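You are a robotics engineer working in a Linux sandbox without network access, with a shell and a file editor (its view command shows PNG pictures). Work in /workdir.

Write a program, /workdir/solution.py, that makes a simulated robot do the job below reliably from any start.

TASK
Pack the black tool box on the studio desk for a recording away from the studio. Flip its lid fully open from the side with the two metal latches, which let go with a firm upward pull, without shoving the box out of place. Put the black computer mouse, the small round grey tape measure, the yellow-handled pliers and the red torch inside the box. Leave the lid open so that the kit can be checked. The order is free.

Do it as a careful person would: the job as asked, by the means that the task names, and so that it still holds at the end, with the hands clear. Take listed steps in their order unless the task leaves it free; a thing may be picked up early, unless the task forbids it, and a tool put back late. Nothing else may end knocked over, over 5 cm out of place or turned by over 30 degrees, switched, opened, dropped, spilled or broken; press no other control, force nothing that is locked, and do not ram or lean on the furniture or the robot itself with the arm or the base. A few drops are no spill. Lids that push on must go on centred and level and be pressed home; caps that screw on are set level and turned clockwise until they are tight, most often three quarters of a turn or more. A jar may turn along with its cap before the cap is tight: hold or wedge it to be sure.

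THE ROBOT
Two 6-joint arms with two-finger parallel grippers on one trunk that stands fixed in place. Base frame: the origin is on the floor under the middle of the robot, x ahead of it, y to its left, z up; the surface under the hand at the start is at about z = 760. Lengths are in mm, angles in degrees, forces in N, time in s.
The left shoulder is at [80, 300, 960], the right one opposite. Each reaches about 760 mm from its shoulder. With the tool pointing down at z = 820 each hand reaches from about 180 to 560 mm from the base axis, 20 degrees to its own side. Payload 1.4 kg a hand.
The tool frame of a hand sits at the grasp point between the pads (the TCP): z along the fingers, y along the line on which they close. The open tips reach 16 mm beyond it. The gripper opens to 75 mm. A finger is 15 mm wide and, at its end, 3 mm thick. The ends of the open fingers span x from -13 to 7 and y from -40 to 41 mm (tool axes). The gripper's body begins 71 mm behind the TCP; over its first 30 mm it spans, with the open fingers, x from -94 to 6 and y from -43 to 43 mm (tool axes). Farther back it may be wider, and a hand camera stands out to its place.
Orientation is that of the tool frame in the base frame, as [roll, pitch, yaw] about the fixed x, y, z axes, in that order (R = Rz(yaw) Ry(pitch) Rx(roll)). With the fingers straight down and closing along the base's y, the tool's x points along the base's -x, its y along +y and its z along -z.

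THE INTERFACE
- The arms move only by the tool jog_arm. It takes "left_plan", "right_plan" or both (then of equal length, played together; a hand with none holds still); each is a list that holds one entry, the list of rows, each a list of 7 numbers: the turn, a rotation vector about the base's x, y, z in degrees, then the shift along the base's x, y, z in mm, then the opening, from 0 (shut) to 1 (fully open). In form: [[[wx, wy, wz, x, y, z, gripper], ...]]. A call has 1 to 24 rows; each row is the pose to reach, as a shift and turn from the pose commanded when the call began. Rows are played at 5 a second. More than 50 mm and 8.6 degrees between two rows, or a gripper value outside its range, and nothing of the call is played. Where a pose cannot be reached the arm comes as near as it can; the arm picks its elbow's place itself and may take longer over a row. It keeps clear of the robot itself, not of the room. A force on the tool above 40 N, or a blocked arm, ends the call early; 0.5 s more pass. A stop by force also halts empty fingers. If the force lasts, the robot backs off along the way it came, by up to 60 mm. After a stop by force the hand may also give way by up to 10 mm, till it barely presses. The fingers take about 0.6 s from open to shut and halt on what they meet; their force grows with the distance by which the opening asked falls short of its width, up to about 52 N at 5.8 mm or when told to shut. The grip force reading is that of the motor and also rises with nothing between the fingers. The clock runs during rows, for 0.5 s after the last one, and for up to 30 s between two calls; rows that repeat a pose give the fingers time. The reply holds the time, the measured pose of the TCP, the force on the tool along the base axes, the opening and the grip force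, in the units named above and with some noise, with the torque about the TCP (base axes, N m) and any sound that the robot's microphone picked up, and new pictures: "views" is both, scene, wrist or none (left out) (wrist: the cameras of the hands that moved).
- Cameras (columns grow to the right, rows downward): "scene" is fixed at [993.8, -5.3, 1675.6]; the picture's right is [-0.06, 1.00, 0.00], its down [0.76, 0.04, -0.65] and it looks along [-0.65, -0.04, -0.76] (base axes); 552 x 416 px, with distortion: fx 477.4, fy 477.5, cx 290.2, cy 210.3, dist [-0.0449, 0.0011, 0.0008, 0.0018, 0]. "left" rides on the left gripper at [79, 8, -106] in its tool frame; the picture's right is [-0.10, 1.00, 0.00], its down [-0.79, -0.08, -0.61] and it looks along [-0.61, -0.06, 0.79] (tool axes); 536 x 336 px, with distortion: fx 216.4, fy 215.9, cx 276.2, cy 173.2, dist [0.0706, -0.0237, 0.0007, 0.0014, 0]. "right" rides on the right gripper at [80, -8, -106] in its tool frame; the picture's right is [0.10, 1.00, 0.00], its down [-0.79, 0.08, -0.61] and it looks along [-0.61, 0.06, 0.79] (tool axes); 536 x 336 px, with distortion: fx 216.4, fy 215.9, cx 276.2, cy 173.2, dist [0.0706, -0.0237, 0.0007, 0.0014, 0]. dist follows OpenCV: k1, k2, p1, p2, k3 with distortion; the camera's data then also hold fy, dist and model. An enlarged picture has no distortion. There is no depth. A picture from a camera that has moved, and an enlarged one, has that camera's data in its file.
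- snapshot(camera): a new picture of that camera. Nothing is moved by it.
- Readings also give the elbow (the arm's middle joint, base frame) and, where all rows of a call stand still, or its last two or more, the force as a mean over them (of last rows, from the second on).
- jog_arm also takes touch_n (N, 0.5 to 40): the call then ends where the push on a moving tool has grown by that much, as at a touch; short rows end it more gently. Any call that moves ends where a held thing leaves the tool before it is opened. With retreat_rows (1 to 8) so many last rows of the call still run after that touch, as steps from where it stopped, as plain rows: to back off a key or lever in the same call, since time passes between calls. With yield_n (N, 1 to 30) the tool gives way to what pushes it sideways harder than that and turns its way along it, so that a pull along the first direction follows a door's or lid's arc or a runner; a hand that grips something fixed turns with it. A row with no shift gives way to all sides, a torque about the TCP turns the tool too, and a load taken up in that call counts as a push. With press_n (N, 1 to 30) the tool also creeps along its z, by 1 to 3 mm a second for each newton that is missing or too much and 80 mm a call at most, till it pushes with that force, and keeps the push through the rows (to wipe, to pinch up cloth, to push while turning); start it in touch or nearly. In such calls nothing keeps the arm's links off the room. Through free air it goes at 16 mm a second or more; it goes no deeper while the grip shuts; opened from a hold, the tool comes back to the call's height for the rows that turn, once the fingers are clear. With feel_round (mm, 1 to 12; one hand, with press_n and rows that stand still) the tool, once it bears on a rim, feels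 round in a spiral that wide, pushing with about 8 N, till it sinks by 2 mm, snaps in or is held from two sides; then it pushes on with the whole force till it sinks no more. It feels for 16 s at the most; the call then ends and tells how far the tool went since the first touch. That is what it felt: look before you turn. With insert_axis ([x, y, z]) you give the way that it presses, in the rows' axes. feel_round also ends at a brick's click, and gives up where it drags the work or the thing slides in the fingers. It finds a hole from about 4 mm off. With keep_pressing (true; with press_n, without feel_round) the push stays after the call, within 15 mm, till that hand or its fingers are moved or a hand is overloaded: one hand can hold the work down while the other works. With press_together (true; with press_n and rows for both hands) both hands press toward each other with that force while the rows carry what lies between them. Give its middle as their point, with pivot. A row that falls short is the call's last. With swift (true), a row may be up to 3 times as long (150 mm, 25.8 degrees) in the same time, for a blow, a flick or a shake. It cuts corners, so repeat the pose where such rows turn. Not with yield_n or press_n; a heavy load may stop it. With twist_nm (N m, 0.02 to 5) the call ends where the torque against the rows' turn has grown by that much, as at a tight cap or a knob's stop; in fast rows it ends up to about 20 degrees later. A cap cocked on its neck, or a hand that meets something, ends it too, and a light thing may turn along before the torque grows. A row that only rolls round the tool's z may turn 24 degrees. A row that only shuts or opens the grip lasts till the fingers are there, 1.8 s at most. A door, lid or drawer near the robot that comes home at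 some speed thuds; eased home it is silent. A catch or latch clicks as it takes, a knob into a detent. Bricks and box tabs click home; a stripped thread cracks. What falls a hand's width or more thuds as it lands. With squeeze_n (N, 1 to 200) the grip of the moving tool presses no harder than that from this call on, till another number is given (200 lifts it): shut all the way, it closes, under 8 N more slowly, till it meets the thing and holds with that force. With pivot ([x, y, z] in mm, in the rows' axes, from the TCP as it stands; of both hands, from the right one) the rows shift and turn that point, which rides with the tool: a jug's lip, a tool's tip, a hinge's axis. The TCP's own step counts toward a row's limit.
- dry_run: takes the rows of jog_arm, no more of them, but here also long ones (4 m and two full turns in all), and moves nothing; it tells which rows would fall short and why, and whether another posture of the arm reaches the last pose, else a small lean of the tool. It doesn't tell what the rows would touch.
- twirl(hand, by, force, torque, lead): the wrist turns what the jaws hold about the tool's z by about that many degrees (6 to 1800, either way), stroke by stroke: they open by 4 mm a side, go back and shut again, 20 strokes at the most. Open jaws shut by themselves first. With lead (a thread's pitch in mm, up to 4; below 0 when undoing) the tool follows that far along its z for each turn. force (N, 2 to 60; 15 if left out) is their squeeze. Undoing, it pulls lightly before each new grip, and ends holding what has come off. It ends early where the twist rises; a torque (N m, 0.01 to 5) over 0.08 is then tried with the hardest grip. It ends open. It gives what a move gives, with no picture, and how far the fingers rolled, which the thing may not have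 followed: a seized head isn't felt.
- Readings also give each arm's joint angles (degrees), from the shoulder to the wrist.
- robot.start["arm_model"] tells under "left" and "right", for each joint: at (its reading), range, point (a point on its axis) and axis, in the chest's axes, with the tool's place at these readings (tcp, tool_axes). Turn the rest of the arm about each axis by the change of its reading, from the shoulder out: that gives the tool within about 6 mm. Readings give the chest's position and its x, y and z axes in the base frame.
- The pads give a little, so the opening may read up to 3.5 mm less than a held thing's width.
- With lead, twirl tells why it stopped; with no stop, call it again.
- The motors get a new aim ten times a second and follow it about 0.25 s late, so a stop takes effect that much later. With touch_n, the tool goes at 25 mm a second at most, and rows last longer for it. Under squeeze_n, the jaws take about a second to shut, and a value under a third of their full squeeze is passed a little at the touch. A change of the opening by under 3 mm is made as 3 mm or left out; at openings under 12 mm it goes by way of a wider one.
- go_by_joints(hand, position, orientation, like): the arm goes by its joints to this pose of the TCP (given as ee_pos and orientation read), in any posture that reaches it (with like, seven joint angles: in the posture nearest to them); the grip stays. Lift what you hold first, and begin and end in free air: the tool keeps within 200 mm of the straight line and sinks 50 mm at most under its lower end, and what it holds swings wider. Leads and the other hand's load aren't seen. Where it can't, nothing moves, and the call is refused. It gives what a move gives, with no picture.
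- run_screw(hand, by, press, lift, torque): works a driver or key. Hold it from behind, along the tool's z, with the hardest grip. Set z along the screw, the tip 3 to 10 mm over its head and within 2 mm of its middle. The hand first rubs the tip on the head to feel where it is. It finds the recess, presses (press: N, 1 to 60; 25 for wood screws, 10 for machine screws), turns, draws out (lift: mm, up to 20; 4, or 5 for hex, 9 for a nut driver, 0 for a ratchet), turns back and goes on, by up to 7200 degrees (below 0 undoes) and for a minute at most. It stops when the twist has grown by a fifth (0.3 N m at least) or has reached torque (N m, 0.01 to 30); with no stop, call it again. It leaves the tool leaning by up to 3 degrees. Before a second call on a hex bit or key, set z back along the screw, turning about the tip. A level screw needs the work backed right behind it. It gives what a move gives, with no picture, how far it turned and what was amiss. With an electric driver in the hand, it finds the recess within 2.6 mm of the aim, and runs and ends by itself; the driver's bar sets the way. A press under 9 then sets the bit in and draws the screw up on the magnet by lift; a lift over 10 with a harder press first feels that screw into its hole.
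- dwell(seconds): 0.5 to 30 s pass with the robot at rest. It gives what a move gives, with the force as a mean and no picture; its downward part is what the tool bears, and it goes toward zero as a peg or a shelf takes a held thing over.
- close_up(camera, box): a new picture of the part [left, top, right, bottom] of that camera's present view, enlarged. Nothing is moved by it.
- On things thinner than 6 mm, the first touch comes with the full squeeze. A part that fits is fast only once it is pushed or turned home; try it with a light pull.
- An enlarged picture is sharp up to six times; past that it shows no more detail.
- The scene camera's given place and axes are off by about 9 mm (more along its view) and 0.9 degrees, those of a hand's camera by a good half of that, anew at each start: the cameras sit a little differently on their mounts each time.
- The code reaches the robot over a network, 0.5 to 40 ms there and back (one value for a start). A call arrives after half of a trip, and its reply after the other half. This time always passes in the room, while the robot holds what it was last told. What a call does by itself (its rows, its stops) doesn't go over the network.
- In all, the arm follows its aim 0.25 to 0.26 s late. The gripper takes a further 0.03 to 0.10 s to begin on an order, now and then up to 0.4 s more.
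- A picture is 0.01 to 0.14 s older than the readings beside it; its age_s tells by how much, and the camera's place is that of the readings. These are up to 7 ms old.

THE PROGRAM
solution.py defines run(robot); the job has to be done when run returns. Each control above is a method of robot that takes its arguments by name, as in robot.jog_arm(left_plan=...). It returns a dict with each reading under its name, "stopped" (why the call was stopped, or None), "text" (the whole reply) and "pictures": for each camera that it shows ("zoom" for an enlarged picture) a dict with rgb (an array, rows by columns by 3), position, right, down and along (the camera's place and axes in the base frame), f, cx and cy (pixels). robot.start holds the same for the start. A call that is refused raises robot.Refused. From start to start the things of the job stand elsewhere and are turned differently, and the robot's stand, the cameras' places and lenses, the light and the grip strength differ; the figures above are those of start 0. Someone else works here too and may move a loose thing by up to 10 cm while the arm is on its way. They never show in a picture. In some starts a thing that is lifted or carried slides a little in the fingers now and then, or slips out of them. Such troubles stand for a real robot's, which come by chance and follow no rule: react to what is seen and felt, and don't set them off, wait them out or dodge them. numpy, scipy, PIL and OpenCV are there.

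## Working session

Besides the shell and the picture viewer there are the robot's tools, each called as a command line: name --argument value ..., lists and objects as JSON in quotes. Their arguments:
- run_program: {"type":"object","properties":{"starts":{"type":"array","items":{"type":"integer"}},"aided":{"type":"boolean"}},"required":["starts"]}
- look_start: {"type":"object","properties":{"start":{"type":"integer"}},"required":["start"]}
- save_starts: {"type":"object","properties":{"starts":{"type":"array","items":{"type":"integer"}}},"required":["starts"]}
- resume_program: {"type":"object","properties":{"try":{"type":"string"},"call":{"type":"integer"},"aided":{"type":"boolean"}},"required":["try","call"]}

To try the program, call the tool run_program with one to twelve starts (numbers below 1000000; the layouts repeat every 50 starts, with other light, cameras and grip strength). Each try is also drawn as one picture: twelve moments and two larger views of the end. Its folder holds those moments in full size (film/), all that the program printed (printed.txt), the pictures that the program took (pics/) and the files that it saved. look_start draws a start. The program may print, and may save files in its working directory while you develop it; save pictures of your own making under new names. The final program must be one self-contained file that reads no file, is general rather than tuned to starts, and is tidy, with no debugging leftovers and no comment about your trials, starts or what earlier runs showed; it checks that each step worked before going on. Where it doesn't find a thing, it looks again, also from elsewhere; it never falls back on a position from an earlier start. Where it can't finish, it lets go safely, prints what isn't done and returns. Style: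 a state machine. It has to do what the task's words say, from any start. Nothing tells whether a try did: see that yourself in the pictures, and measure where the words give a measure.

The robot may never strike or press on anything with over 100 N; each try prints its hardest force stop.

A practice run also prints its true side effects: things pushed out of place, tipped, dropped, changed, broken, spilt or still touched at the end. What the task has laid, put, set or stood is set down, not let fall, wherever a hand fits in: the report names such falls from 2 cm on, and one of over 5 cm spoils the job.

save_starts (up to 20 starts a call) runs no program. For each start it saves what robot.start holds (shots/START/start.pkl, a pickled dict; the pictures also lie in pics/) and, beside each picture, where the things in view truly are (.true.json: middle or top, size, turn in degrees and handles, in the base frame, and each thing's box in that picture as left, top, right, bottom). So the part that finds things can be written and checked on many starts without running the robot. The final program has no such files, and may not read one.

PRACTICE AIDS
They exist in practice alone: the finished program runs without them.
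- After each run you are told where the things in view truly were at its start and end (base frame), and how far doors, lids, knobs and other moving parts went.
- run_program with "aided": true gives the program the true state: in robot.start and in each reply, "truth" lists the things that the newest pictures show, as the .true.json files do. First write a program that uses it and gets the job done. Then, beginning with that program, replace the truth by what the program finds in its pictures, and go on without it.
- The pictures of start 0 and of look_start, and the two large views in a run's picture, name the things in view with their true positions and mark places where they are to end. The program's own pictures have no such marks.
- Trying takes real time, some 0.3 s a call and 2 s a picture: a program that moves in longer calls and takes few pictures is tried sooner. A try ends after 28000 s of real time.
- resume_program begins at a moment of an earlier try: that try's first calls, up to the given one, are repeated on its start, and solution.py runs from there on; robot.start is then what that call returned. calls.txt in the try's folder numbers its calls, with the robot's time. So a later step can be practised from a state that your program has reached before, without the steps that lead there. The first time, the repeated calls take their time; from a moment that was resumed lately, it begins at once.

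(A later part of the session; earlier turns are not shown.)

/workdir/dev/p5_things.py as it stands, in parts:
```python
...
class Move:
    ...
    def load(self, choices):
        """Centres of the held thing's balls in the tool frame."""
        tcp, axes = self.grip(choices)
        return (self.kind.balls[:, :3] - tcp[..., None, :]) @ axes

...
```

```bash
cd /workdir/dev; cat > t92.py <<'EOF'
import pickle,sys,numpy as np
np.set_printoptions(precision=0,suppress=True,linewidth=220)
for run in sys.argv[1:]:
    st,log=pickle.load(open('../runs/%s/log.pkl'%run,'rb')); base=pickle.load(open('../runs/%s/ckpt.pkl'%run,'rb'))[0][0]
    print(run); last=None; line=None
    for c,(n,kw,r) in enumerate(log,base+1):
        if n!='jog_arm': continue
        s='left' if 'left_plan' in kw else 'right'; T={t['name']:t for t in r.get('truth',[])}
        now=T['tool box lid']['now'] if 'tool box lid' in T else np.nan
        if kw.get('squeeze_n')==18:
            if line is None: z0=last[s+'_ee_pos'][2]; line='  %d %s x %.0f lid %.1f:'%(c,s,last[s+'_ee_pos'][0],lastnow); k=0
            k+=1
            if k<=3 and kw[s+'_plan'][0][-1][5]>3: line+=' | cmd %.0f rise %.0f lid %.0f w %.1f fz %.0f%s'%(kw[s+'_plan'][0][-1][5],r[s+'_ee_pos'][2]-z0,now,r[s+'_gripper_width'],r[s+'_force'][2],' STOP'*bool(r['stopped']))
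        elif line: print(line); line=None
        last,lastnow=r,now
EOF
python3 t92.py 049_start34 050_start4 050_start7 051_start7 051_start10 059_start20 | cut -c1-170
```

```text
049_start34
  89 left x 546 lid -0.0: | cmd 55 rise 5 lid 0 w 22.4 fz -4 | cmd 13 rise 8 lid 0 w 22.1 fz -4 | cmd 15 rise 10 lid 0 w 22.1 fz -8
  107 left x 542 lid -0.0: | cmd 53 rise 6 lid 0 w 22.4 fz -5 | cmd 13 rise 8 lid 0 w 22.4 fz -6 | cmd 15 rise 10 lid 0 w 22.1 fz -8
  128 left x 547 lid 2.4: | cmd 61 rise 8 lid 4 w 22.4 fz -4 | cmd 14 rise 14 lid 8 w 22.4 fz -4
  158 left x 548 lid 2.2: | cmd 57 rise 9 lid 4 w 22.4 fz -3 | cmd 12 rise 15 lid 8 w 22.4 fz -3
  173 left x 338 lid 105.0: | cmd 7 rise 7 lid 105 w 74.9 fz -0 | cmd 24 rise 32 lid 105 w 74.9 fz 1 | cmd 7 rise 40 lid 105 w 74.9 fz 2
050_start4
  58 left x 445 lid -0.0: | cmd 51 rise 4 lid 0 w 22.1 fz -11 | cmd 7 rise 7 lid 0 w 22.1 fz -12 | cmd 9 rise 8 lid 0 w 22.1 fz -14
  80 left x 442 lid -0.0: | cmd 45 rise 4 lid 0 w 22.1 fz -10 | cmd 7 rise 6 lid 0 w 22.1 fz -12 | cmd 8 rise 8 lid 0 w 22.3 fz -11
  103 left x 436 lid 1.9: | cmd 49 rise 8 lid 4 w 22.3 fz -9 | cmd 7 rise 14 lid 7 w 22.3 fz -9 | cmd 8 rise 20 lid 10 w 22.3 fz -10
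  134 left x 435 lid 1.7: | cmd 57 rise 8 lid 4 w 22.3 fz -10 | cmd 8 rise 13 lid 6 w 22.3 fz -10 | cmd 7 rise 19 lid 9 w 22.3 fz -10
  142 left x 462 lid 18.5: | cmd 9 rise 31 lid 18 w 50.2 fz -3 | cmd 63 rise 94 lid 18 w 50.2 fz -2
  152 left x 278 lid 105.0: | cmd 33 rise 31 lid 105 w 75.0 fz -1 | cmd 40 rise 69 lid 105 w 75.0 fz -3
  161 left x 275 lid 105.0:
  195 left x 279 lid 105.0:
  228 left x 279 lid 105.0:
  263 left x 279 lid 105.0:
  302 left x 279 lid 105.0: | cmd 15 rise 14 lid 105 w 75.0 fz -2 | cmd 37 rise 51 lid 105 w 75.0 fz -1
  307 left x 259 lid 105.0: | cmd 24 rise 22 lid 105 w 75.0 fz -6
  311 left x 362 lid 105.0:
050_start7
  59 left x 572 lid -0.0: | cmd 84 rise 4 lid 0 w 22.1 fz -6 | cmd 18 rise 5 lid 0 w 21.6 fz -7 | cmd 16 rise 6 lid 0 w 21.1 fz -8
  76 left x 568 lid -0.0: | cmd 77 rise 4 lid 0 w 21.8 fz -5 | cmd 18 rise 5 lid 0 w 21.6 fz -6 | cmd 17 rise 6 lid 0 w 21.1 fz -9
  124 right x 562 lid -0.0: | cmd 57 rise 5 lid 0 w 21.8 fz -6 | cmd 19 rise 6 lid 0 w 21.6 fz -7 | cmd 13 rise 8 lid 0 w 21.1 fz -8
  151 right x 555 lid 2.3: | cmd 62 rise 7 lid 4 w 22.1 fz -2 | cmd 19 rise 13 lid 7 w 22.1 fz -3
  177 right x 560 lid 2.3: | cmd 88 rise 8 lid 4 w 21.8 fz -7 | cmd 18 rise 15 lid 7 w 21.8 fz -5
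  190 right x 296 lid 105.0: | cmd 67 rise 68 lid 105 w 74.9 fz -1 | cmd 40 rise 109 lid 105 w 74.9 fz 2
  198 right x 359 lid 105.0:
051_start7
  59 left x 572 lid -0.0: | cmd 93 rise 5 lid 0 w 21.8 fz -6 | cmd 18 rise 6 lid 0 w 21.4 fz -3 | cmd 14 rise 3 lid -0 w 20.9 fz 1 STOP
  94 left x 572 lid -0.0: | cmd 93 rise 5 lid 0 w 21.8 fz -5 | cmd 18 rise 6 lid 0 w 21.6 fz -8 | cmd 15 rise 7 lid 0 w 21.1 fz -7
  120 left x 574 lid -0.0: | cmd 57 rise 3 lid 0 w 21.8 fz -5 | cmd 18 rise 4 lid 0 w 21.4 fz -7 | cmd 12 rise 5 lid 0 w 20.9 fz -10
  166 right x 561 lid 2.3: | cmd 62 rise 7 lid 4 w 22.3 fz -5 | cmd 18 rise 13 lid 7 w 22.3 fz -4
  192 left x 567 lid 2.2: | cmd 93 rise 9 lid 5 w 22.3 fz -5 | cmd 16 rise 15 lid 8 w 22.3 fz -4
  208 left x 320 lid 105.0:
  220 left x 400 lid 105.0:
  259 left x 286 lid 105.0: | cmd 123 rise 2 lid 105 w 74.9 fz 3
  275 left x 289 lid 105.0: | cmd 51 rise 49 lid 105 w 74.9 fz -6 | cmd 38 rise 89 lid 105 w 74.9 fz -4
  283 left x 313 lid 105.0:
051_start10
  57 left x 638 lid -0.0: | cmd 99 rise 6 lid 0 w 21.5 fz -8 | cmd 20 rise 7 lid 0 w 20.9 fz -8 | cmd 9 rise 8 lid 0 w 20.3 fz -7
  74 left x 638 lid -0.0: | cmd 96 rise 6 lid 0 w 21.5 fz -5 | cmd 20 rise 7 lid 0 w 21.1 fz -8 | cmd 10 rise 4 lid -0 w 19.9 fz -2 STOP
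  124 left x 641 lid -0.0: | cmd 71 rise 4 lid 0 w 21.9 fz -3 | cmd 19 rise 6 lid 0 w 21.3 fz -6 | cmd 12 rise 7 lid 0 w 20.9 fz -8
  172 left x 642 lid 2.4: | cmd 69 rise 5 lid 3 w 22.2 fz -0 | cmd 18 rise 9 lid 5 w 22.0 fz -5 | cmd 14 rise 2 lid 3 w 21.7 fz -2 STOP
  215 left x 642 lid 2.5: | cmd 59 rise 6 lid 4 w 22.0 fz -6 | cmd 18 rise 11 lid 7 w 22.0 fz -5
  239 left x 642 lid 2.2: | cmd 105 rise 9 lid 4 w 21.9 fz -5 | cmd 20 rise 14 lid 7 w 21.9 fz -6
  255 left x 394 lid 105.0: | cmd 10 rise -26 lid 105 w 75.0 fz -1
  273 left x 498 lid 105.0:
059_start20
  106 left x 599 lid -0.0: | cmd 65 rise 5 lid 0 w 22.0 fz -5 | cmd 16 rise 6 lid 0 w 21.7 fz -6 | cmd 18 rise 8 lid 0 w 21.1 fz -9
  123 left x 593 lid -0.0: | cmd 65 rise 5 lid 0 w 22.0 fz -6 | cmd 16 rise 7 lid 0 w 21.7 fz -7 | cmd 18 rise 8 lid 0 w 21.4 fz -9
  164 left x 606 lid -0.0: | cmd 55 rise 3 lid 0 w 22.3 fz -0 | cmd 15 rise 5 lid 0 w 22.0 fz -6 | cmd 17 rise 6 lid 0 w 21.7 fz -7
  205 left x 593 lid -0.0: | cmd 59 rise 4 lid 0 w 22.0 fz -6 | cmd 16 rise 6 lid 0 w 21.7 fz -8 | cmd 18 rise 8 lid 0 w 21.4 fz -9
  232 left x 599 lid -0.0: | cmd 57 rise 5 lid 0 w 22.0 fz -4 | cmd 15 rise 6 lid 0 w 21.7 fz -6 | cmd 18 rise 8 lid 0 w 21.4 fz -7
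  275 left x 607 lid -0.0: | cmd 45 rise 9 lid 0 w 22.3 fz -5 | cmd 15 rise 10 lid 0 w 22.0 fz -6 | cmd 17 rise 12 lid 0 w 21.7 fz -8
  315 left x 601 lid -0.0: | cmd 66 rise 5 lid 0 w 22.0 fz -5 | cmd 16 rise 7 lid 0 w 21.7 fz -7 | cmd 18 rise 8 lid 0 w 21.1 fz -8
  341 left x 599 lid -0.0: | cmd 59 rise 4 lid 0 w 22.0 fz -6 | cmd 16 rise 6 lid 0 w 21.7 fz -7 | cmd 19 rise 8 lid 0 w 21.1 fz -2
  367 left x 601 lid -0.0: | cmd 49 rise 3 lid 0 w 22.0 fz -4 | cmd 16 rise 5 lid 0 w 21.7 fz -7 | cmd 19 rise 7 lid 0 w 21.1 fz -10
  407 left x 608 lid -0.0: | cmd 56 rise 3 lid 0 w 22.3 fz -1 | cmd 15 rise 4 lid 0 w 22.0 fz -0 | cmd 18 rise 6 lid 0 w 21.7 fz -4
  448 left x 598 lid -0.0: | cmd 57 rise 5 lid 0 w 22.3 fz -2 | cmd 15 rise 6 lid 0 w 22.0 fz -6 | cmd 18 rise 8 lid 0 w 21.4 fz -8
```

```bash
cd /workdir; ls; ls dev; wc -l dev/p*.py; cat dev/state.py
```

```text
__pycache__
dev
pics
runs
shots
solution.py
start0
view
boxD.pkl
boxP.pkl
build.sh
common.py
data.py
dry.py
eps.py
fake.py
feas.py
feas2.py
final.sh
final_058.py
kin.py
lib0.py
mkck.py
mkstate.py
mont.py
off.py
ov_arm.py
p0_head.py
p1_kin.py
p2_eye.py
p2b_cal.py
p2c_find.py
p3_arm.py
p4_box.py
p4_old.bak
p5_things.py
p6_job.py
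p6_old.bak
p6_old2.bak
p6_old3.bak
probe_bot.py
probe_latch.py
sfm.py
sim.py
sim2.py
sim3.py
sim4.py
state.py
sub.py
t1.py
t10.py
t11.py
t12.py
t13.py
t14.py
t15.py
t16.py
t17.py
t18.py
t19.py
t2.py
t20.py
t21.py
t22.py
t23.py
t24.py
t25.py
t3.py
t30.py
t31.py
t32.py
t33.py
t34.py
t35.py
t36.py
t37.py
t38.py
t39.py
t4.py
t40.py
t41.py
t42.py
t43.py
t44.py
t45.py
t46.py
t47.py
t48.py
t5.py
t50.py
t51.py
t52.py
t53.py
t54.py
t55.py
t56.py
t57.py
t58.py
t59.py
t6.py
t60.py
t61.py
t62.py
t63.py
t64.py
t65.py
t66.py
t67.py
t68.py
t69.py
t7.py
t70.py
t71.py
t72.py
t73.py
t74.py
t75.py
t76.py
t77.py
t78.py
t79.py
t8.py
t80.py
t81.py
t82.py
t83.py
t84.py
t85.py
t86.py
t87.py
t88.py
t89.py
t9.py
t90.py
t91.py
t92.py
tail_lid.py
tail_log.py
tail_res.py
x1.py
x10.py
x11.py
x12.py
x13.py
x14.py
x2.py
x3.py
x4.py
x5.py
x6.py
x7.py
x7lib.py
x8.py
x9.py
     8 dev/p0_head.py
   318 dev/p1_kin.py
   130 dev/p2_eye.py
    98 dev/p2b_cal.py
   161 dev/p2c_find.py
   173 dev/p3_arm.py
   237 dev/p4_box.py
   246 dev/p5_things.py
   586 dev/p6_job.py
    51 dev/probe_bot.py
    40 dev/probe_latch.py
  2048 total
VERBOSE=1; DEV_PATIENCE=10
```

```bash
cd /workdir; cat dev/p4_box.py
```

```text
# ----------------------------------------------------------------- the box

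class Box:
    """The tool box: its place (x, y, yaw) and its lid's angle."""

    HINGE = np.array([0.0, 106.0, 124.0])
    BAR_HEIGHT, LID_TOP, FLOOR, WIDE_OPEN = 191.0, 177.0, 4.0, 105.0
    INSIDE = np.array([190.0, 94.0])

    def __init__(self, place, angle=0.0):
        self.place, self.angle = np.array(place, float), angle

    @property
    def frame(self):
        return np.append(self.place[:2], DESK), about(2, self.place[2])

    @property
    def is_open(self):
        return self.angle > 98

    def contains(self, places):
        return (abs((places[..., :2] - self.place[:2]) @ self.frame[1][:2, :2]) < self.INSIDE).all(-1)

    def lid_frame(self, angle):
        """The frame in which the lid, at any angle, keeps the coordinates it has when shut."""
        hinge, axes = pose_of(self.frame, self.HINGE, about(0, -np.asarray(angle, float)))
        return hinge - apply(axes, self.HINGE), axes

    @staticmethod
    def block(frame, centre, half, radius=0.0):
        return Solid(pose_of(frame, centre)[0], np.subtract(half, radius), frame[1], radius)

    def body(self):
        return [self.block(self.frame, (0, 0, 62), (199, 105, 62), 2)]

    def walls(self):
        return [self.block(self.frame, centre, half) for s in (-1, 1)
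                for centre, half in (((0, 100 * s, 62), (199, 5, 62)), ((195 * s, 0, 62), (4, 105, 62)))]

    def lid(self, angle):
        return [self.block(self.lid_frame(angle), (0, 0, 150), (199, 105, 27), 10)]

    def bar(self, angle):
        return [self.block(self.lid_frame(angle), (0, 0, 187), (88, 12, 11), 6)]

    def skirt(self, angle):
        return [self.block(self.lid_frame(angle), (0, -102, 150), (199, 3, 27))]

    def lid_load(self, angle):
        """The force at the bar that carries the lid."""
        return 6.0 * np.cos(np.radians(angle + 16)) * self.lid_frame(angle / 2 + 10)[1][:, 2]

    def solids(self):
        return (self.walls() if self.angle > 45 else self.body()) + self.lid(self.angle) + self.bar(self.angle)

    def agreement(self, views, states, sigma):
        """How well the views bear out states (x, y, yaw, lid angle) of the box."""
        body = frames(states)
        hinge, axes = pose_of(body, self.HINGE, about(0, -states[:, 3]))
        lid = hinge - apply(axes, self.HINGE), axes
        shapes = (RIM_EDGES, OPEN_LID_EDGES) if states[0, 3] > 45 else (BODY_EDGES, LID_EDGES)
        parts = [agreement(shape, "grey", sigma, views, *frame, margin=300) for shape, frame in zip(shapes, (body, lid))]
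        return (np.mean(parts, 0) + np.min(parts, 0)) / 2

    def fit(self, views, reach, angles):
        """The best state within `reach` mm of the present place, and its score; a far one has to be clearly better."""
        spread = np.array([reach, reach, reach / 4])
        bounds = np.append(self.place - spread, angles[0]), np.append(self.place + spread, angles[1])
        states = RANDOM.uniform(*bounds, (reach ** 2, 4))
        states = states[peaks(states * (1, 1, 3, 1), self.agreement(views, states, 3.5), 25, 12)]
        states = np.vstack([states, np.append(self.place, np.clip(self.angle, *angles))])
        for sigma in (2.5, 1.2, 0.6):
            states, scores = polish(lambda x: self.agreement(views, x, sigma), states, np.multiply(sigma, (4, 4, 1.2, 2)), 5, 30, *bounds)
        best = np.argmax(scores - np.interp(np.linalg.norm(states[:, :2] - self.place[:2], axis=1), (12, 40), (0, 0.09)))
        return climb(lambda x: self.agreement(views, x, 0.6), states[best, None], (1.5, 1.5, 0.4, 0.8), 4, 6, 80, *bounds)


def room_and_gap(side, q, hand, solids, enough=25.0):
    """How comfortable postures are, in mm: the lesser of their joint room and their clearance."""
    value = np.minimum(3 * joint_room(q), enough)
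    reached = value > 0
    if reached.any():
        value[reached] = np.minimum(value[reached], clearance(side, q[reached], hand, solids))
    return np.where(reached, value, value - 60)


def wrist_levers(side, q, way):
    """The torque in N m on each wrist joint from one newton on the fingertips."""
    tcp, axes, _ = forward(side, np.nan_to_num(q)[..., None, :] + 0.01 * np.eye(7, 6, -1)[[0, 4, 5, 6]])
    tips = (tcp + 16 * axes[..., 2]) @ way
    return np.degrees(tips[..., 1:] - tips[..., :1]) / 10


class Lift:
    """A way for one hand to hold the carry bar and raise the lid to an angle, with a load in N on the wrist."""

    LOW, HIGH = (-1, -45, -45, -48, -25), (1, 50, 45, 48, 25)

    def __init__(self, box, side, angle, solids, lean=0.0, load=0.0):
        self.box, self.side, self.angle, self.solids, self.lean, self.load = box, side, angle, solids, lean, load
        self.choice, self.value = search(self.score, self.LOW, self.HIGH, 1500, 5)

    def poses(self, angle, back=0.0, choices=None):
        flip, tilt, first_lean, last_lean, along = (self.choice if choices is None else choices).T
        lean = first_lean + (last_lean - first_lean) * np.asarray(angle) / self.angle
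        axes = about(0, lean) @ tool_axes(180 * (flip > 0), tilt)
        point = np.multiply.outer(along, (1, 0, 0)) + self.box.BAR_HEIGHT * UP
        back = back + straddle(point, axes, 24, self.box.LID_TOP + 1)
        return pose_of(self.box.lid_frame(angle), point - axes[..., 2] * back[..., None], axes)

    def posture(self, angle, back=0.0, choices=None):
        return inverse(self.side, *self.poses(angle, back, choices))

    def score(self, choices):
        hand, values = hand_balls(45)[12:], []
        steps = [(angle, 0) for angle in np.linspace(0, self.angle, int(self.angle / 20) + 2)] + [(0, 30), (self.angle, 30)]
        for angle, back in steps:
            solids = self.solids + self.box.body() + self.box.lid(angle)
            values.append(room_and_gap(self.side, self.posture(angle, back, choices), hand, solids, 18) + (back > 0) * 6)
        _, tilt, first_lean, last_lean, along = (choices - (0, 0, self.lean, self.lean, 0)).T
        strain = (tilt / 25) ** 2 + (first_lean / 18) ** 2 + (last_lean / 22) ** 2 + (along / 15) ** 2
        torque = self.load * abs(wrist_levers(self.side, self.posture(0, 0, choices), UP)).max(-1)
        strain += 15 * np.maximum(torque - 1.1, 0) ** 2
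        return np.min(values, 0) - strain - ((choices[:, 2] - choices[:, 3]) / 30) ** 2


class Push:
    """A way for the shut fingers of the other hand to get under the raised lid and push it over."""

    LOW, HIGH = (-60, -140, -60, -60, -35, -20, -180), (60, 140, 60, 60, 20, 40, 180)
    LAST = 88.0

    def __init__(self, box, side, wedge, solids, holder):
        self.box, self.side, self.wedge, self.solids, self.holder = box, side, wedge, solids, holder
        self.first = wedge / 2
        self.choice, self.value = search(self.score, self.LOW, self.HIGH, 4000, 7)

    def poses(self, angle, back=0.0, choices=None):
        choices = self.choice if choices is None else choices
        share = ((np.asarray(angle) - self.first) / (self.LAST - self.first))[..., None]
        along, heading, rise = np.moveaxis(choices[..., 0:6:2] * (1 - share) + choices[..., 1:6:2] * share, -1, 0)
        depth = np.interp(angle, (30, 75), (0, 46)) + 0 * along
        tip = pose_of(self.box.lid_frame(angle), np.stack([along, 0 * along - 68 + depth / 5, 124 + depth], -1))[0]
        axes = tool_axes(self.box.place[2] + 90 + heading, 90 + rise) @ about(2, choices[..., 6])
        return tip - axes[..., 2] * (16 + back), axes

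    def posture(self, angle, back=0.0, choices=None):
        return inverse(self.side, *self.poses(angle, back, choices))

    def score(self, choices):
        hand, box, values = hand_balls(0), self.box, []
        fixed = self.solids + box.body()
        for back in (0, 35, 70):
            solids = fixed + self.holder + box.lid(self.wedge) + (box.lid(0) if back == 70 else [])
            values.append(room_and_gap(self.side, self.posture(self.first, back, choices), hand, solids))
        values.append(room_and_gap(self.side, self.posture(self.wedge, 0, choices), hand, fixed + self.holder))
        for angle in np.linspace(self.wedge, self.LAST, 6):
            q = self.posture(angle, 0, choices)
            values.append(room_and_gap(self.side, q, hand[18:], fixed + box.lid(angle)) + 8)
            if angle > 55:
                values.append(room_and_gap(self.side, q, hand[:18], box.skirt(angle)) + 8)
        return np.min(values, 0) - 0.04 * abs(choices[:, 2:4]).sum(1) - 0.01 * abs(choices[:, :2]).sum(1)


class Blow:
    """A brisk stroke of the shut fingers that jerks the latches open while the other hand has the carry bar.

    The box is lighter than the latches' hold, so a steady pull alone mostly lifts it whole.
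    Each level holds the rows of the hand on the bar and those of the striking one, from mild to hard,
    as shifts in mm toward the hinge and upward.
    """

    def __init__(self, box, side, solids):
        self.box, self.side, self.solids = box, side, solids
        self.choice, self.value = search(self.score, self.LOW, self.HIGH, 5000, 8)

    def posture(self, shift, choices=None, height=None):
        """The posture with the fingertips shifted from the touch, when the box hangs by `height`."""
        origin, axes = self.box.frame
        frame = origin + (self.HANG if height is None else height) * UP, axes
        q = inverse(self.side, *pose_of(frame, *self.touch(self.choice if choices is None else choices)))
        return swung(self.side, q, axes[:, 1:] @ shift)

    def score(self, choices):
        hand, way = hand_balls(0), [self.posture(shift, choices) for shift in ((0, 0), self.START, *self.PASSES)]
        values = [room_and_gap(self.side, q, hand[18:], self.box.solids(), 15) for q in way[:2]]
        values += [room_and_gap(self.side, q, hand, self.solids, 15) for q in way]
        rate = np.nan_to_num(np.linalg.norm(way[1] - way[0], axis=-1)) / np.linalg.norm(self.START)
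        levers = wrist_levers(self.side, way[0], self.box.frame[1][:, 1:] @ unit(self.START))
        give = 1000 * (levers ** 2 / Arm.STIFFNESS[3:]).sum(-1)
        return np.min(values, 0) - self.strain(choices) - 5 * give - 10 * np.maximum(rate - 0.3, 0)


class Flick(Blow):
    """Upward, under the lip between the two latches, with the box hanging just over the desk."""

    LOW, HIGH = (-20, -75, -15, -180), (20, 75, 30, 180)
    HANG, LEAN, TUG, START, CLEAR = 36.0, 0.0, (15, 90), (-2, -52), (-42, -20)
    PASSES = (18, 95), (-42, 75), CLEAR
    LEVELS = tuple((tugs, [(18, 93), (-42, 75)]) for tugs in ([(0, -20), (0, -36)], [(-25, -75), (0, -20)], [(-48, -135), (0, 0)])) + (
        ([(48, 12), (-25, -115), (0, 0)], [(20, -66), (55, 75), (-30, 95)]),)
    TIP = np.array([(x + t * widen, s * (3 + 6 * t), 16 - 30 * t)
                    for x, widen in ((-8, -18), (-1, -8), (6, 2)) for s in (-1, 1) for t in np.linspace(0, 1.2, 37)])

    def hook(self, choices):
        """Tool axes, the spot of the fingertips that meets the lip, and how steeply they slope off it there."""
        axes = tool_axes(90 + choices[..., 1], 90 - choices[..., 2]) @ about(2, choices[..., 3])
        x, y, z = np.moveaxis(self.TIP @ np.swapaxes(axes, -1, -2), -1, 0)
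        depth = y.max(-1, keepdims=True) - y
        low, top, high = ((z - 8 * np.maximum(depth - d, 0)).max(-1) for d in (2.5, 4.5, 5.5))
        return axes, np.stack([x[..., ::37].mean(-1), y.max(-1), top], -1), np.degrees(np.arctan2(high - low, 3))

    def touch(self, choices):
        axes, spot, _ = self.hook(choices)
        return np.multiply.outer(choices[..., 0], (1, 0, 0)) + (0, -103, 126) - spot, axes

    def strain(self, choices):
        return (choices[:, 0] / 8) ** 2 + 0.4 * np.maximum(self.hook(choices)[2] - 15, 0)


class Knock(Blow):
    """Level, on the wall under the hinge: for latches that face away, out of the arms' reach."""

    LOW, HIGH = (-120, -60, -10, -180), (120, 60, 60, 180)
    HANG, LEAN, TUG, START, CLEAR = 0.0, -8.0, (90, 80), (75, 0), (75, 0)
    PASSES = ((-50, 0),)
    LEVELS = (([(48, 62), (-25, 0)], [(-72, 4), (70, 0)]),
              ([(40, -65), (105, 65), (-28, 0)], [(88, 0), (-58, 12), (30, 0)]))

    def touch(self, choices):
        axes = tool_axes(choices[..., 1] - 90, 90 - choices[..., 2]) @ about(2, choices[..., 3])
        return np.multiply.outer(choices[..., 0], (1, 0, 0)) + (0, 104, 118) - 16 * axes[..., 2], axes

    def strain(self, choices):
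        return 6 + (choices[:, 0] / 30) ** 2 + (choices[:, 1] / 25) ** 2 + ((choices[:, 2] - 10) / 15) ** 2
```

```bash
cd /workdir; sed -n 1,330p dev/p6_job.py
```

```text
# ----------------------------------------------------------------- the job

SURVEY = np.array([[-25, 30, 70, 75, 40, 75], [-40, 10, 95, 65, 35, 110], [-35, -5, 110, 80, 35, 100],
                   [50, 20, 70, 80, -5, 60], [30, 30, 35, 80, 30, 100], [40, -40, 115, 65, 10, 40],
                   [-20, -40, 95, 75, 20, -75], [45, 5, 105, 45, -35, -95], [55, 10, 95, 60, -40, -110],
                   [30, 30, 65, 75, -30, -65]], float)
PARK = np.array([-30, -10, 90, 75, 0, 0], float)
FIXED = [DESK_TOP, CHEST, MAST]
UNSEEN = Solid([700, 0, DESK], [520, 900, 215])
CAMERA = np.array([80.0, 0.0, -106.0])
BOX_WEIGHT, LID_WEIGHT, LID_RISE = 17.0, 6.0, 12.0
LID_TRIES, THING_TRIES, PATIENCE = 10, 7, 30
FAINT = 0.2


def own(side, q):
    """A posture of the right arm, mirrored for the left one."""
    return q * np.array([-SIDES[side], 1, 1, 1, -SIDES[side], -SIDES[side]])


class Job:
    """The state machine: each state is a method that returns the name of the next one."""

    def __init__(self, robot):
        self.robot = robot
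        self.arms = {side: Arm(robot, side) for side in SIDES}
        self.arms["right"].other, self.arms["left"].other = self.arms.values()
        self.things = [Thing(forms) for forms in FORMS]
        self.views, self.bystanders, self.brink, self.box, self.home, self.reach = [], [], None, None, None, None
        self.thing, self.move = None, None
        self.latched, self.tries, self.failures, self.returns = True, 0, 0, 0

    # -- helpers

    def room(self, but=None):
        """What stands still, without the box."""
        return FIXED + self.bystanders + [solid for thing in self.things if thing is not but and not thing.held
                                          for solid in thing.solids()]

    def around(self, arm):
        """Everything that an arm keeps clear of on its way."""
        return self.room() + self.box.solids() + arm.other.solids(margin=15)

    def on_desk(self, places):
        return self.brink.distance(frames(places)[0]) > 0

    def go(self, arm, q, margin=35.0):
        if not arm.travel(q, self.around(arm), margin):
            raise Failed("the %s arm met something on its way" % arm.side)

    def park(self, arm):
        self.go(arm, own(arm.side, PARK))

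    # -- looking round

    def survey(self):
        """Take pictures all round, calibrate the arms by them, and find the box, the things and what stands near."""
        high, first = FIXED + [UNSEEN], not self.views
        for arm in self.arms.values() if first else ():
            self.views.append(View(arm.side, self.robot.start))
            tcp = arm.pose[0]
            arm.straight(np.append(tcp[:2], max(tcp[2], DESK + 235)), step=30)
            arm.travel(own(arm.side, PARK), high)
        for arm in self.arms.values():
            for q in SURVEY if first else SURVEY[RANDOM.permutation(len(SURVEY))[:5]] + RANDOM.uniform(-9, 9, (5, 6)) * (1, 0, 0, 0, 1, 1):
                arm.travel(own(arm.side, q), high + arm.other.solids(), 20)
                self.views.append(arm.look())
            arm.travel(own(arm.side, PARK), high + arm.other.solids(), 20)
        matches = calibrate(self.views, {side: arm.calibration for side, arm in self.arms.items()})
        for arm in self.arms.values():
            arm.goal = arm.q
        place, score = BOX_LOOK.locate(self.views, (330, -250), (760, 350), tries=3)[0]
        note("matches", matches, "box", place, round(score, 2))  #D
        if matches < 150 or score < 0.45:
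            raise Failed("the box is not clearly seen")
        both = place + np.array([[0, 0, 0], [0, 0, 180]])
        self.box = Box(both[agreement(LATCH_EDGES, "grey", 0.6, self.views, *frames(both)).argmax()])
        self.home, self.brink = self.box.place.copy(), desk_brink(self.views)
        note("brink", self.brink.centre[0] + 500, rotvec(self.brink.axes)[2])  #D
        for thing in self.things:
            thing.place, score = thing.kind.look.locate(self.views, *REGION, self.box.solids(), allowed=self.on_desk)[0]
            thing.seen = score > thing.kind.sure + 0.12
            note(thing.kind.name, thing.place, round(score, 2), offset(self, thing))  #D
        for look, count, height, radius in ((BOTTLE_LOOK, 1, 215, 36), (CUP_LOOK, 2, 95, 45)):
            for place, score in look.locate(self.views, (300, -650), (740, 600), self.box.solids() + self.bystanders, tries=16)[:count]:
                if score > 0.33:
                    self.bystanders.append(Solid([*place[:2], DESK], (0, 0, height - 0.6 * radius), radius=radius))
                    note("bystander", height, place[:2], round(score, 2), level=2)  #D
        return "choose"

    def look_at(self, arms, points, distance, screens, earlier):
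        """A picture of some points, by the arm that sees them best and from another side than `earlier` views."""
        def score(q):
            tcp, axes, _ = forward(arm.side, q)
            eye = tcp + apply(axes, CAMERA)
            x, y, z = np.moveaxis(unit(points - eye[:, None]) @ axes, -1, 0)
            down, across, ray = abs(np.degrees(np.arctan2(-x, z)) - 17), abs(np.degrees(np.arcsin(y))), unit(middle - eye)
            value = -(2 * np.maximum(down - 11, 0) + 2 * np.maximum(across - 33, 0) + 0.3 * (down + across)).mean(1)
            value -= 0.1 * abs(np.linalg.norm(middle - eye, axis=1) - distance) + 60 * np.maximum(ray[:, 2] + 0.75, 0)
            value -= 0.04 * np.linalg.norm((q - arm.goal) * Q_WEIGHT, axis=1) + 60 * sum(s.hides(eye, middle) for s in screens)
            value -= sum(60 * np.maximum(0.5 - np.linalg.norm(ray - unit(middle - view.position), axis=1), 0) for view in earlier)
            return value + 2 * room_and_gap(arm.side, q, arm.balls, solids, 40)

        plans, middle = [], points.mean(0)
        for arm in arms:
            arm.opening, solids = OPEN, self.around(arm)
            plans.append((*search(score, Q_LOW + 12, Q_HIGH - 12, 4000, 7), arm))
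        q, _, arm = max(plans, key=lambda plan: plan[1])
        self.go(arm, q)
        return arm.look()

    def find_box(self):
        """Look at the box and correct its place and its lid's angle."""
        box, views = self.box, []
        corners = grid((-190, 190), (-95, 95), [125])
        points = np.vstack([pose_of(frame, corners)[0] for frame in (box.frame, box.frame, box.lid_frame(box.angle))])
        screens = [box.block(box.lid_frame(box.angle), (0, 0, 150), (260, 140, 30))] if box.is_open else []
        for reach, least in ((45, 0.3), (120, 0.28), (120, 0.24)):
            for arm in self.arms.values():
                views.append(self.look_at([arm], points, 450, screens, views))
            fits = [box.fit(views, reach, (0, 4)), (None, 0) if self.latched else box.fit(views, reach, (80, 108))]
            (_, rival), (state, score) = sorted(fits, key=lambda fit: fit[1])
            note("box fit", state[:3] - box.place, state[3], score, rival)  #D
            if score > max(least, rival + 0.06) and np.linalg.norm(state[:2] - box.place[:2]) < 0.8 * reach:
                unmoved = box.is_open and np.linalg.norm(state[:2] - box.place[:2]) < 15
                box.place, box.angle = (state[:3] + box.place) / 2 if unmoved else state[:3], state[3]
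                self.home = self.home if self.tries else box.place.copy()
                return
        raise Failed("the box is not where it was")

    def spot(self, thing, centre, reach, in_box):
        """Look at an area from two sides, then more closely at its likeliest spot; True if the thing is there."""
        def allowed(places):
            return (self.box.contains(places) == in_box) & self.on_desk(places)

        level, aim, views = DESK + in_box * Box.FLOOR, centre, []
        screens = self.box.solids() + self.bystanders
        for _ in range(4):
            points = np.append(aim, level + 20) + grid((-1, 1), (-1, 1), [0]) * (reach / 2 if len(views) < 2 else 30)
            views.append(self.look_at(self.arms.values(), points, 280, self.box.solids(), views))
            if len(views) > 1:
                found = [(place, score - thing.doubt(place), kind) for kind in thing.forms
                         for place, score in kind.look.locate(views, centre - reach, centre + reach, screens, level, 20, allowed)]
                place, score, kind = max(found, key=lambda find: find[1] - find[2].sure)
                note("  spot", len(views), in_box, kind.name, place - thing.place, score, truth(self, thing, place))  #D
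                if score > kind.sure + 0.08 * (len(views) == 2):
                    thing.kind, thing.place, thing.packed, thing.seen = kind, place, in_box, True
                    return True
                if score < FAINT:
                    break
                aim = place[:2]
        return False

    def find(self):
        """Look for a thing round its last place, then in the box and all over the desk."""
        thing = self.thing
        areas = [(thing.place[:2], 150, False)]
        if self.box.is_open:
            areas.insert(1 - self.box.contains(thing.place), (self.box.place[:2], 200, True))
        wide = grid((310, 580), (-400, -60, 280))
        areas += [(centre, 180, False) for centre in sorted(wide, key=lambda centre: np.linalg.norm(centre - thing.place[:2]))]
        if not any(self.spot(thing, *area) for area in areas):
            thing.tries += 3
            print("The %s is not to be seen." % thing.kind.name)
        return "choose"

    # -- the lid

    def come_to_bar(self, lift):
        arm = self.arms[lift.side]
        arm.opening = 50.0
        self.go(arm, lift.posture(0, 30))
        arm.settle()
        return arm

    def take_bar(self, arm, lift, press=4):
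        """Grip the carry bar deep between the pads, and note how the hand then lies in the box's frame."""
        arm.weight, arm.opening, arm.squeeze = 0.0, 50.0, 200
        arm.straight(*lift.poses(1), step=6)
        for arm.weight, arm.opening, arm.squeeze, rows in ((-3, 28.0, 200, 3), (-press, 0.0, 2, 5), (-press, 0.0, 200, 3)):
            arm.play([arm.goal] * rows)
        self.check_bar(arm)
        origin, axes = self.box.frame
        self.box.place[:2] += (arm.miss @ axes[:, 1]) * axes[:2, 1]
        lift.held = (arm.pose[0] - self.box.frame[0]) @ axes, axes.T @ arm.pose[1]
        note("bar", arm.side, arm.width, "miss", arm.miss @ self.box.frame[1], level=2)  #D

    def check_bar(self, arm):
        if not 14 < arm.width < 30:
            raise Failed("the carry bar is not in the hand")

    def leave_bar(self, arm, lift, angle):
        arm.grip(50)
        arm.weight, arm.trim = 0.0, np.zeros(6)
        arm.straight(*lift.poses(angle, 30))

    def move_bar(self, arm, lift, height):
        """Bring the bar over the box's own place, with the box hanging by `height` or sliding on the desk.

        False if it comes up too easily for the whole box to hang from it.
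        """
        tcp, axes = pose_of(Box(self.home).frame, *lift.held)
        arm.weight, arm.trim = BOX_WEIGHT * (height > 0), np.zeros(6)
        aim = inverse(arm.side, tcp + (height or 2) * UP, axes, nearest=True)
        arm.follow(joint_line(arm.q, aim), 8)
        for _ in range(8):
            miss = arm.miss * (1, 1, height > 0)
            note("  move_bar", height, arm.miss @ self.box.frame[1], arm.width, level=3)  #D
            self.check_bar(arm)
            if miss[2] > 12:
                return False
            if np.linalg.norm(miss) < (4 if height else 7):
                break
            arm.trim = np.clip(arm.trim + swung(arm.side, aim, -0.7 * miss) - aim, -8, 8)
            arm.play([aim] * 2)
        self.box.place = self.home + np.append((arm.pose[0] - tcp)[:2], rotvec(arm.pose[1] @ axes.T)[2])
        return True

    def lower_bar(self, arm, lift):
        """Let the bar down in a grip that it can turn in, and tell from the hand where the box then stands."""
        self.check_bar(arm)
        tcp, axes = pose_of(self.box.frame, *lift.held)
        arm.weight, arm.trim = 0.0, np.zeros(6)
        arm.squeeze = 10 if arm.pose[0][2] > tcp[2] + LID_RISE else arm.squeeze
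        arm.follow(joint_line(arm.q, inverse(arm.side, tcp, axes, nearest=True)), 8)
        arm.play([arm.goal] * 3)
        self.check_bar(arm)
        self.box.place[:2] += arm.miss[:2]

    def set_back(self, arm, lift):
        """Where the box has shifted, draw it back to its own place by the bar."""
        if np.linalg.norm((self.box.place - self.home) * (1, 1, 2)) > 12:
            self.move_bar(arm, lift, 0)
            arm.trim = np.zeros(6)
            arm.play([arm.q] * 2)

    def lid_comes(self, arm, lift):
        """In a light grip, pull too weakly for the whole box and roll the hand as the lid would; True if the lid comes up."""
        arm.squeeze, arm.trim = 18, np.zeros(6)
        for arm.weight, angle in ((7, 5), (9, 9), (11, 13)):
            tcp, axes = (pose_of(self.box.lid_frame(part), *lift.held) for part in (5, angle))
            arm.play([inverse(arm.side, tcp[0], axes[1], nearest=True)] * 5)
            self.check_bar(arm)
            rise = arm.pose[0][2] - DESK - lift.held[0][2]
            note("  pull", arm.weight, "rise", round(rise), arm.width, level=2 - (rise > 8))  #D
            if rise > LID_RISE:
                return True
        return False

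    def plan_unlatch(self):
        plans, plane = [], self.box.frame[1][:, 1:]
        for (side, arm), style in itertools.product(self.arms.items(), (Flick, Knock)):
            lift = max((Lift(self.box, side, angle, self.room(), style.LEAN, BOX_WEIGHT * (style.HANG > 0)) for angle in (18, 8)),
                       key=lambda lift: min(lift.value, 5) + 0.4 * lift.angle)
            if lift.value > -15:
                holder = [solid for tug in ((0, 0), style.TUG) for solid in arm.solids(swung(side, lift.posture(0), plane @ tug), 12)]
                plans.append((lift, style(self.box, arm.other.side, self.room() + holder)))
        if not plans:
            raise Failed("the carry bar is out of reach")
        return max(plans, key=lambda plan: min(plan[0].value, 0) + plan[0].value + plan[1].value)

    def jolt(self, arm, lift, blow, level):
        """Both hands' brisk rows; they end with the box on the desk and the striking hand clear."""
        helper, plane = arm.other, self.box.frame[1][:, 1:]
        tugs, strokes = blow.LEVELS[min(level, len(blow.LEVELS) - 1)]
        if blow.HANG and not self.move_bar(arm, lift, blow.HANG):
            return
        height = blow.HANG and arm.pose[0][2] - DESK - lift.held[0][2]
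        helper.follow(joint_line(helper.goal, blow.posture(blow.START, height=height)), 10)
        helper.settle()
        watch(self, "ready", height, arm.miss @ self.box.frame[1], helper.miss @ self.box.frame[1], level=2)  #D
        self.check_bar(arm)
        start = arm.goal
        rows = [arm.order(swung(arm.side, start, plane @ tug)) for tug in tugs]
        arm.weight, arm.trim = 2.0, np.zeros(6)
        rows.append(arm.order(swung(arm.side, start, (4 - blow.HANG) * UP)))
        jog({arm: rows, helper: [helper.order(blow.posture(shift, height=height)) for shift in (*strokes, blow.CLEAR)]}, swift=True)
        watch(self, "blow", level, "width", arm.width)  #D
        helper.follow(joint_line(helper.goal, blow.posture(blow.CLEAR)), 20)

    def unlatch(self):
        """One hand pulls the carry bar up firmly. Where that only lifts the box, the other one jolts it, harder each time."""
        lift, blow = self.plan_unlatch()
        note("lift", lift.side, lift.angle, lift.choice, round(lift.value), type(blow).__name__, blow.choice, round(blow.value))  #D
        helper = self.arms[blow.side]
        self.park(helper.other)
        helper.opening = 0.0
        self.go(helper, blow.posture(blow.CLEAR), 25)
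        arm = self.come_to_bar(lift)
        while True:
            self.take_bar(arm, lift)
            self.set_back(arm, lift)
            self.latched = not self.lid_comes(arm, lift)
            self.lower_bar(arm, lift)
            if not self.latched or self.tries > LID_TRIES:
                break
            self.take_bar(arm, lift, 7)
            if self.tries:
                self.jolt(arm, lift, blow, self.tries - 1)
            else:
                self.move_bar(arm, lift, 10)
                watch(self, "pulled", arm.miss @ self.box.frame[1], level=2)  #D
            self.tries += 1
            self.lower_bar(arm, lift)
            if arm.adrift:
                raise Failed("the hands were stopped short")
        self.leave_bar(arm, lift, 0)
        watch(self, "set back", self.box.place - self.home, "latched", self.latched)  #D
        self.find_box()
        return "choose"

    def plan_lid(self):
        room = self.room()
        plans = [(Lift(self.box, side, 103, room + arm.other.solids(own(arm.other.side, PARK))), None) for side, arm in self.arms.items()]
        for angle in (20, 14, 9):
            if max(lift.value for lift, _ in plans) > 6:
                break
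            for side, arm in self.arms.items():
                lift = Lift(self.box, side, angle, room)
                if lift.value > -10:
                    holder = arm.solids(lift.posture(0)) + arm.solids(lift.posture(angle))
                    push = Push(self.box, arm.other.side, angle, room, holder)
                    lift.value = min(lift.value, push.value + 6)
                    plans.append((lift, push))
        return max(plans, key=lambda plan: plan[0].value)

    def swing_lid(self, arm, lift, start, end):
        angles = np.linspace(start, end, int((end - start) / 3.5) + 2)[1:]
```

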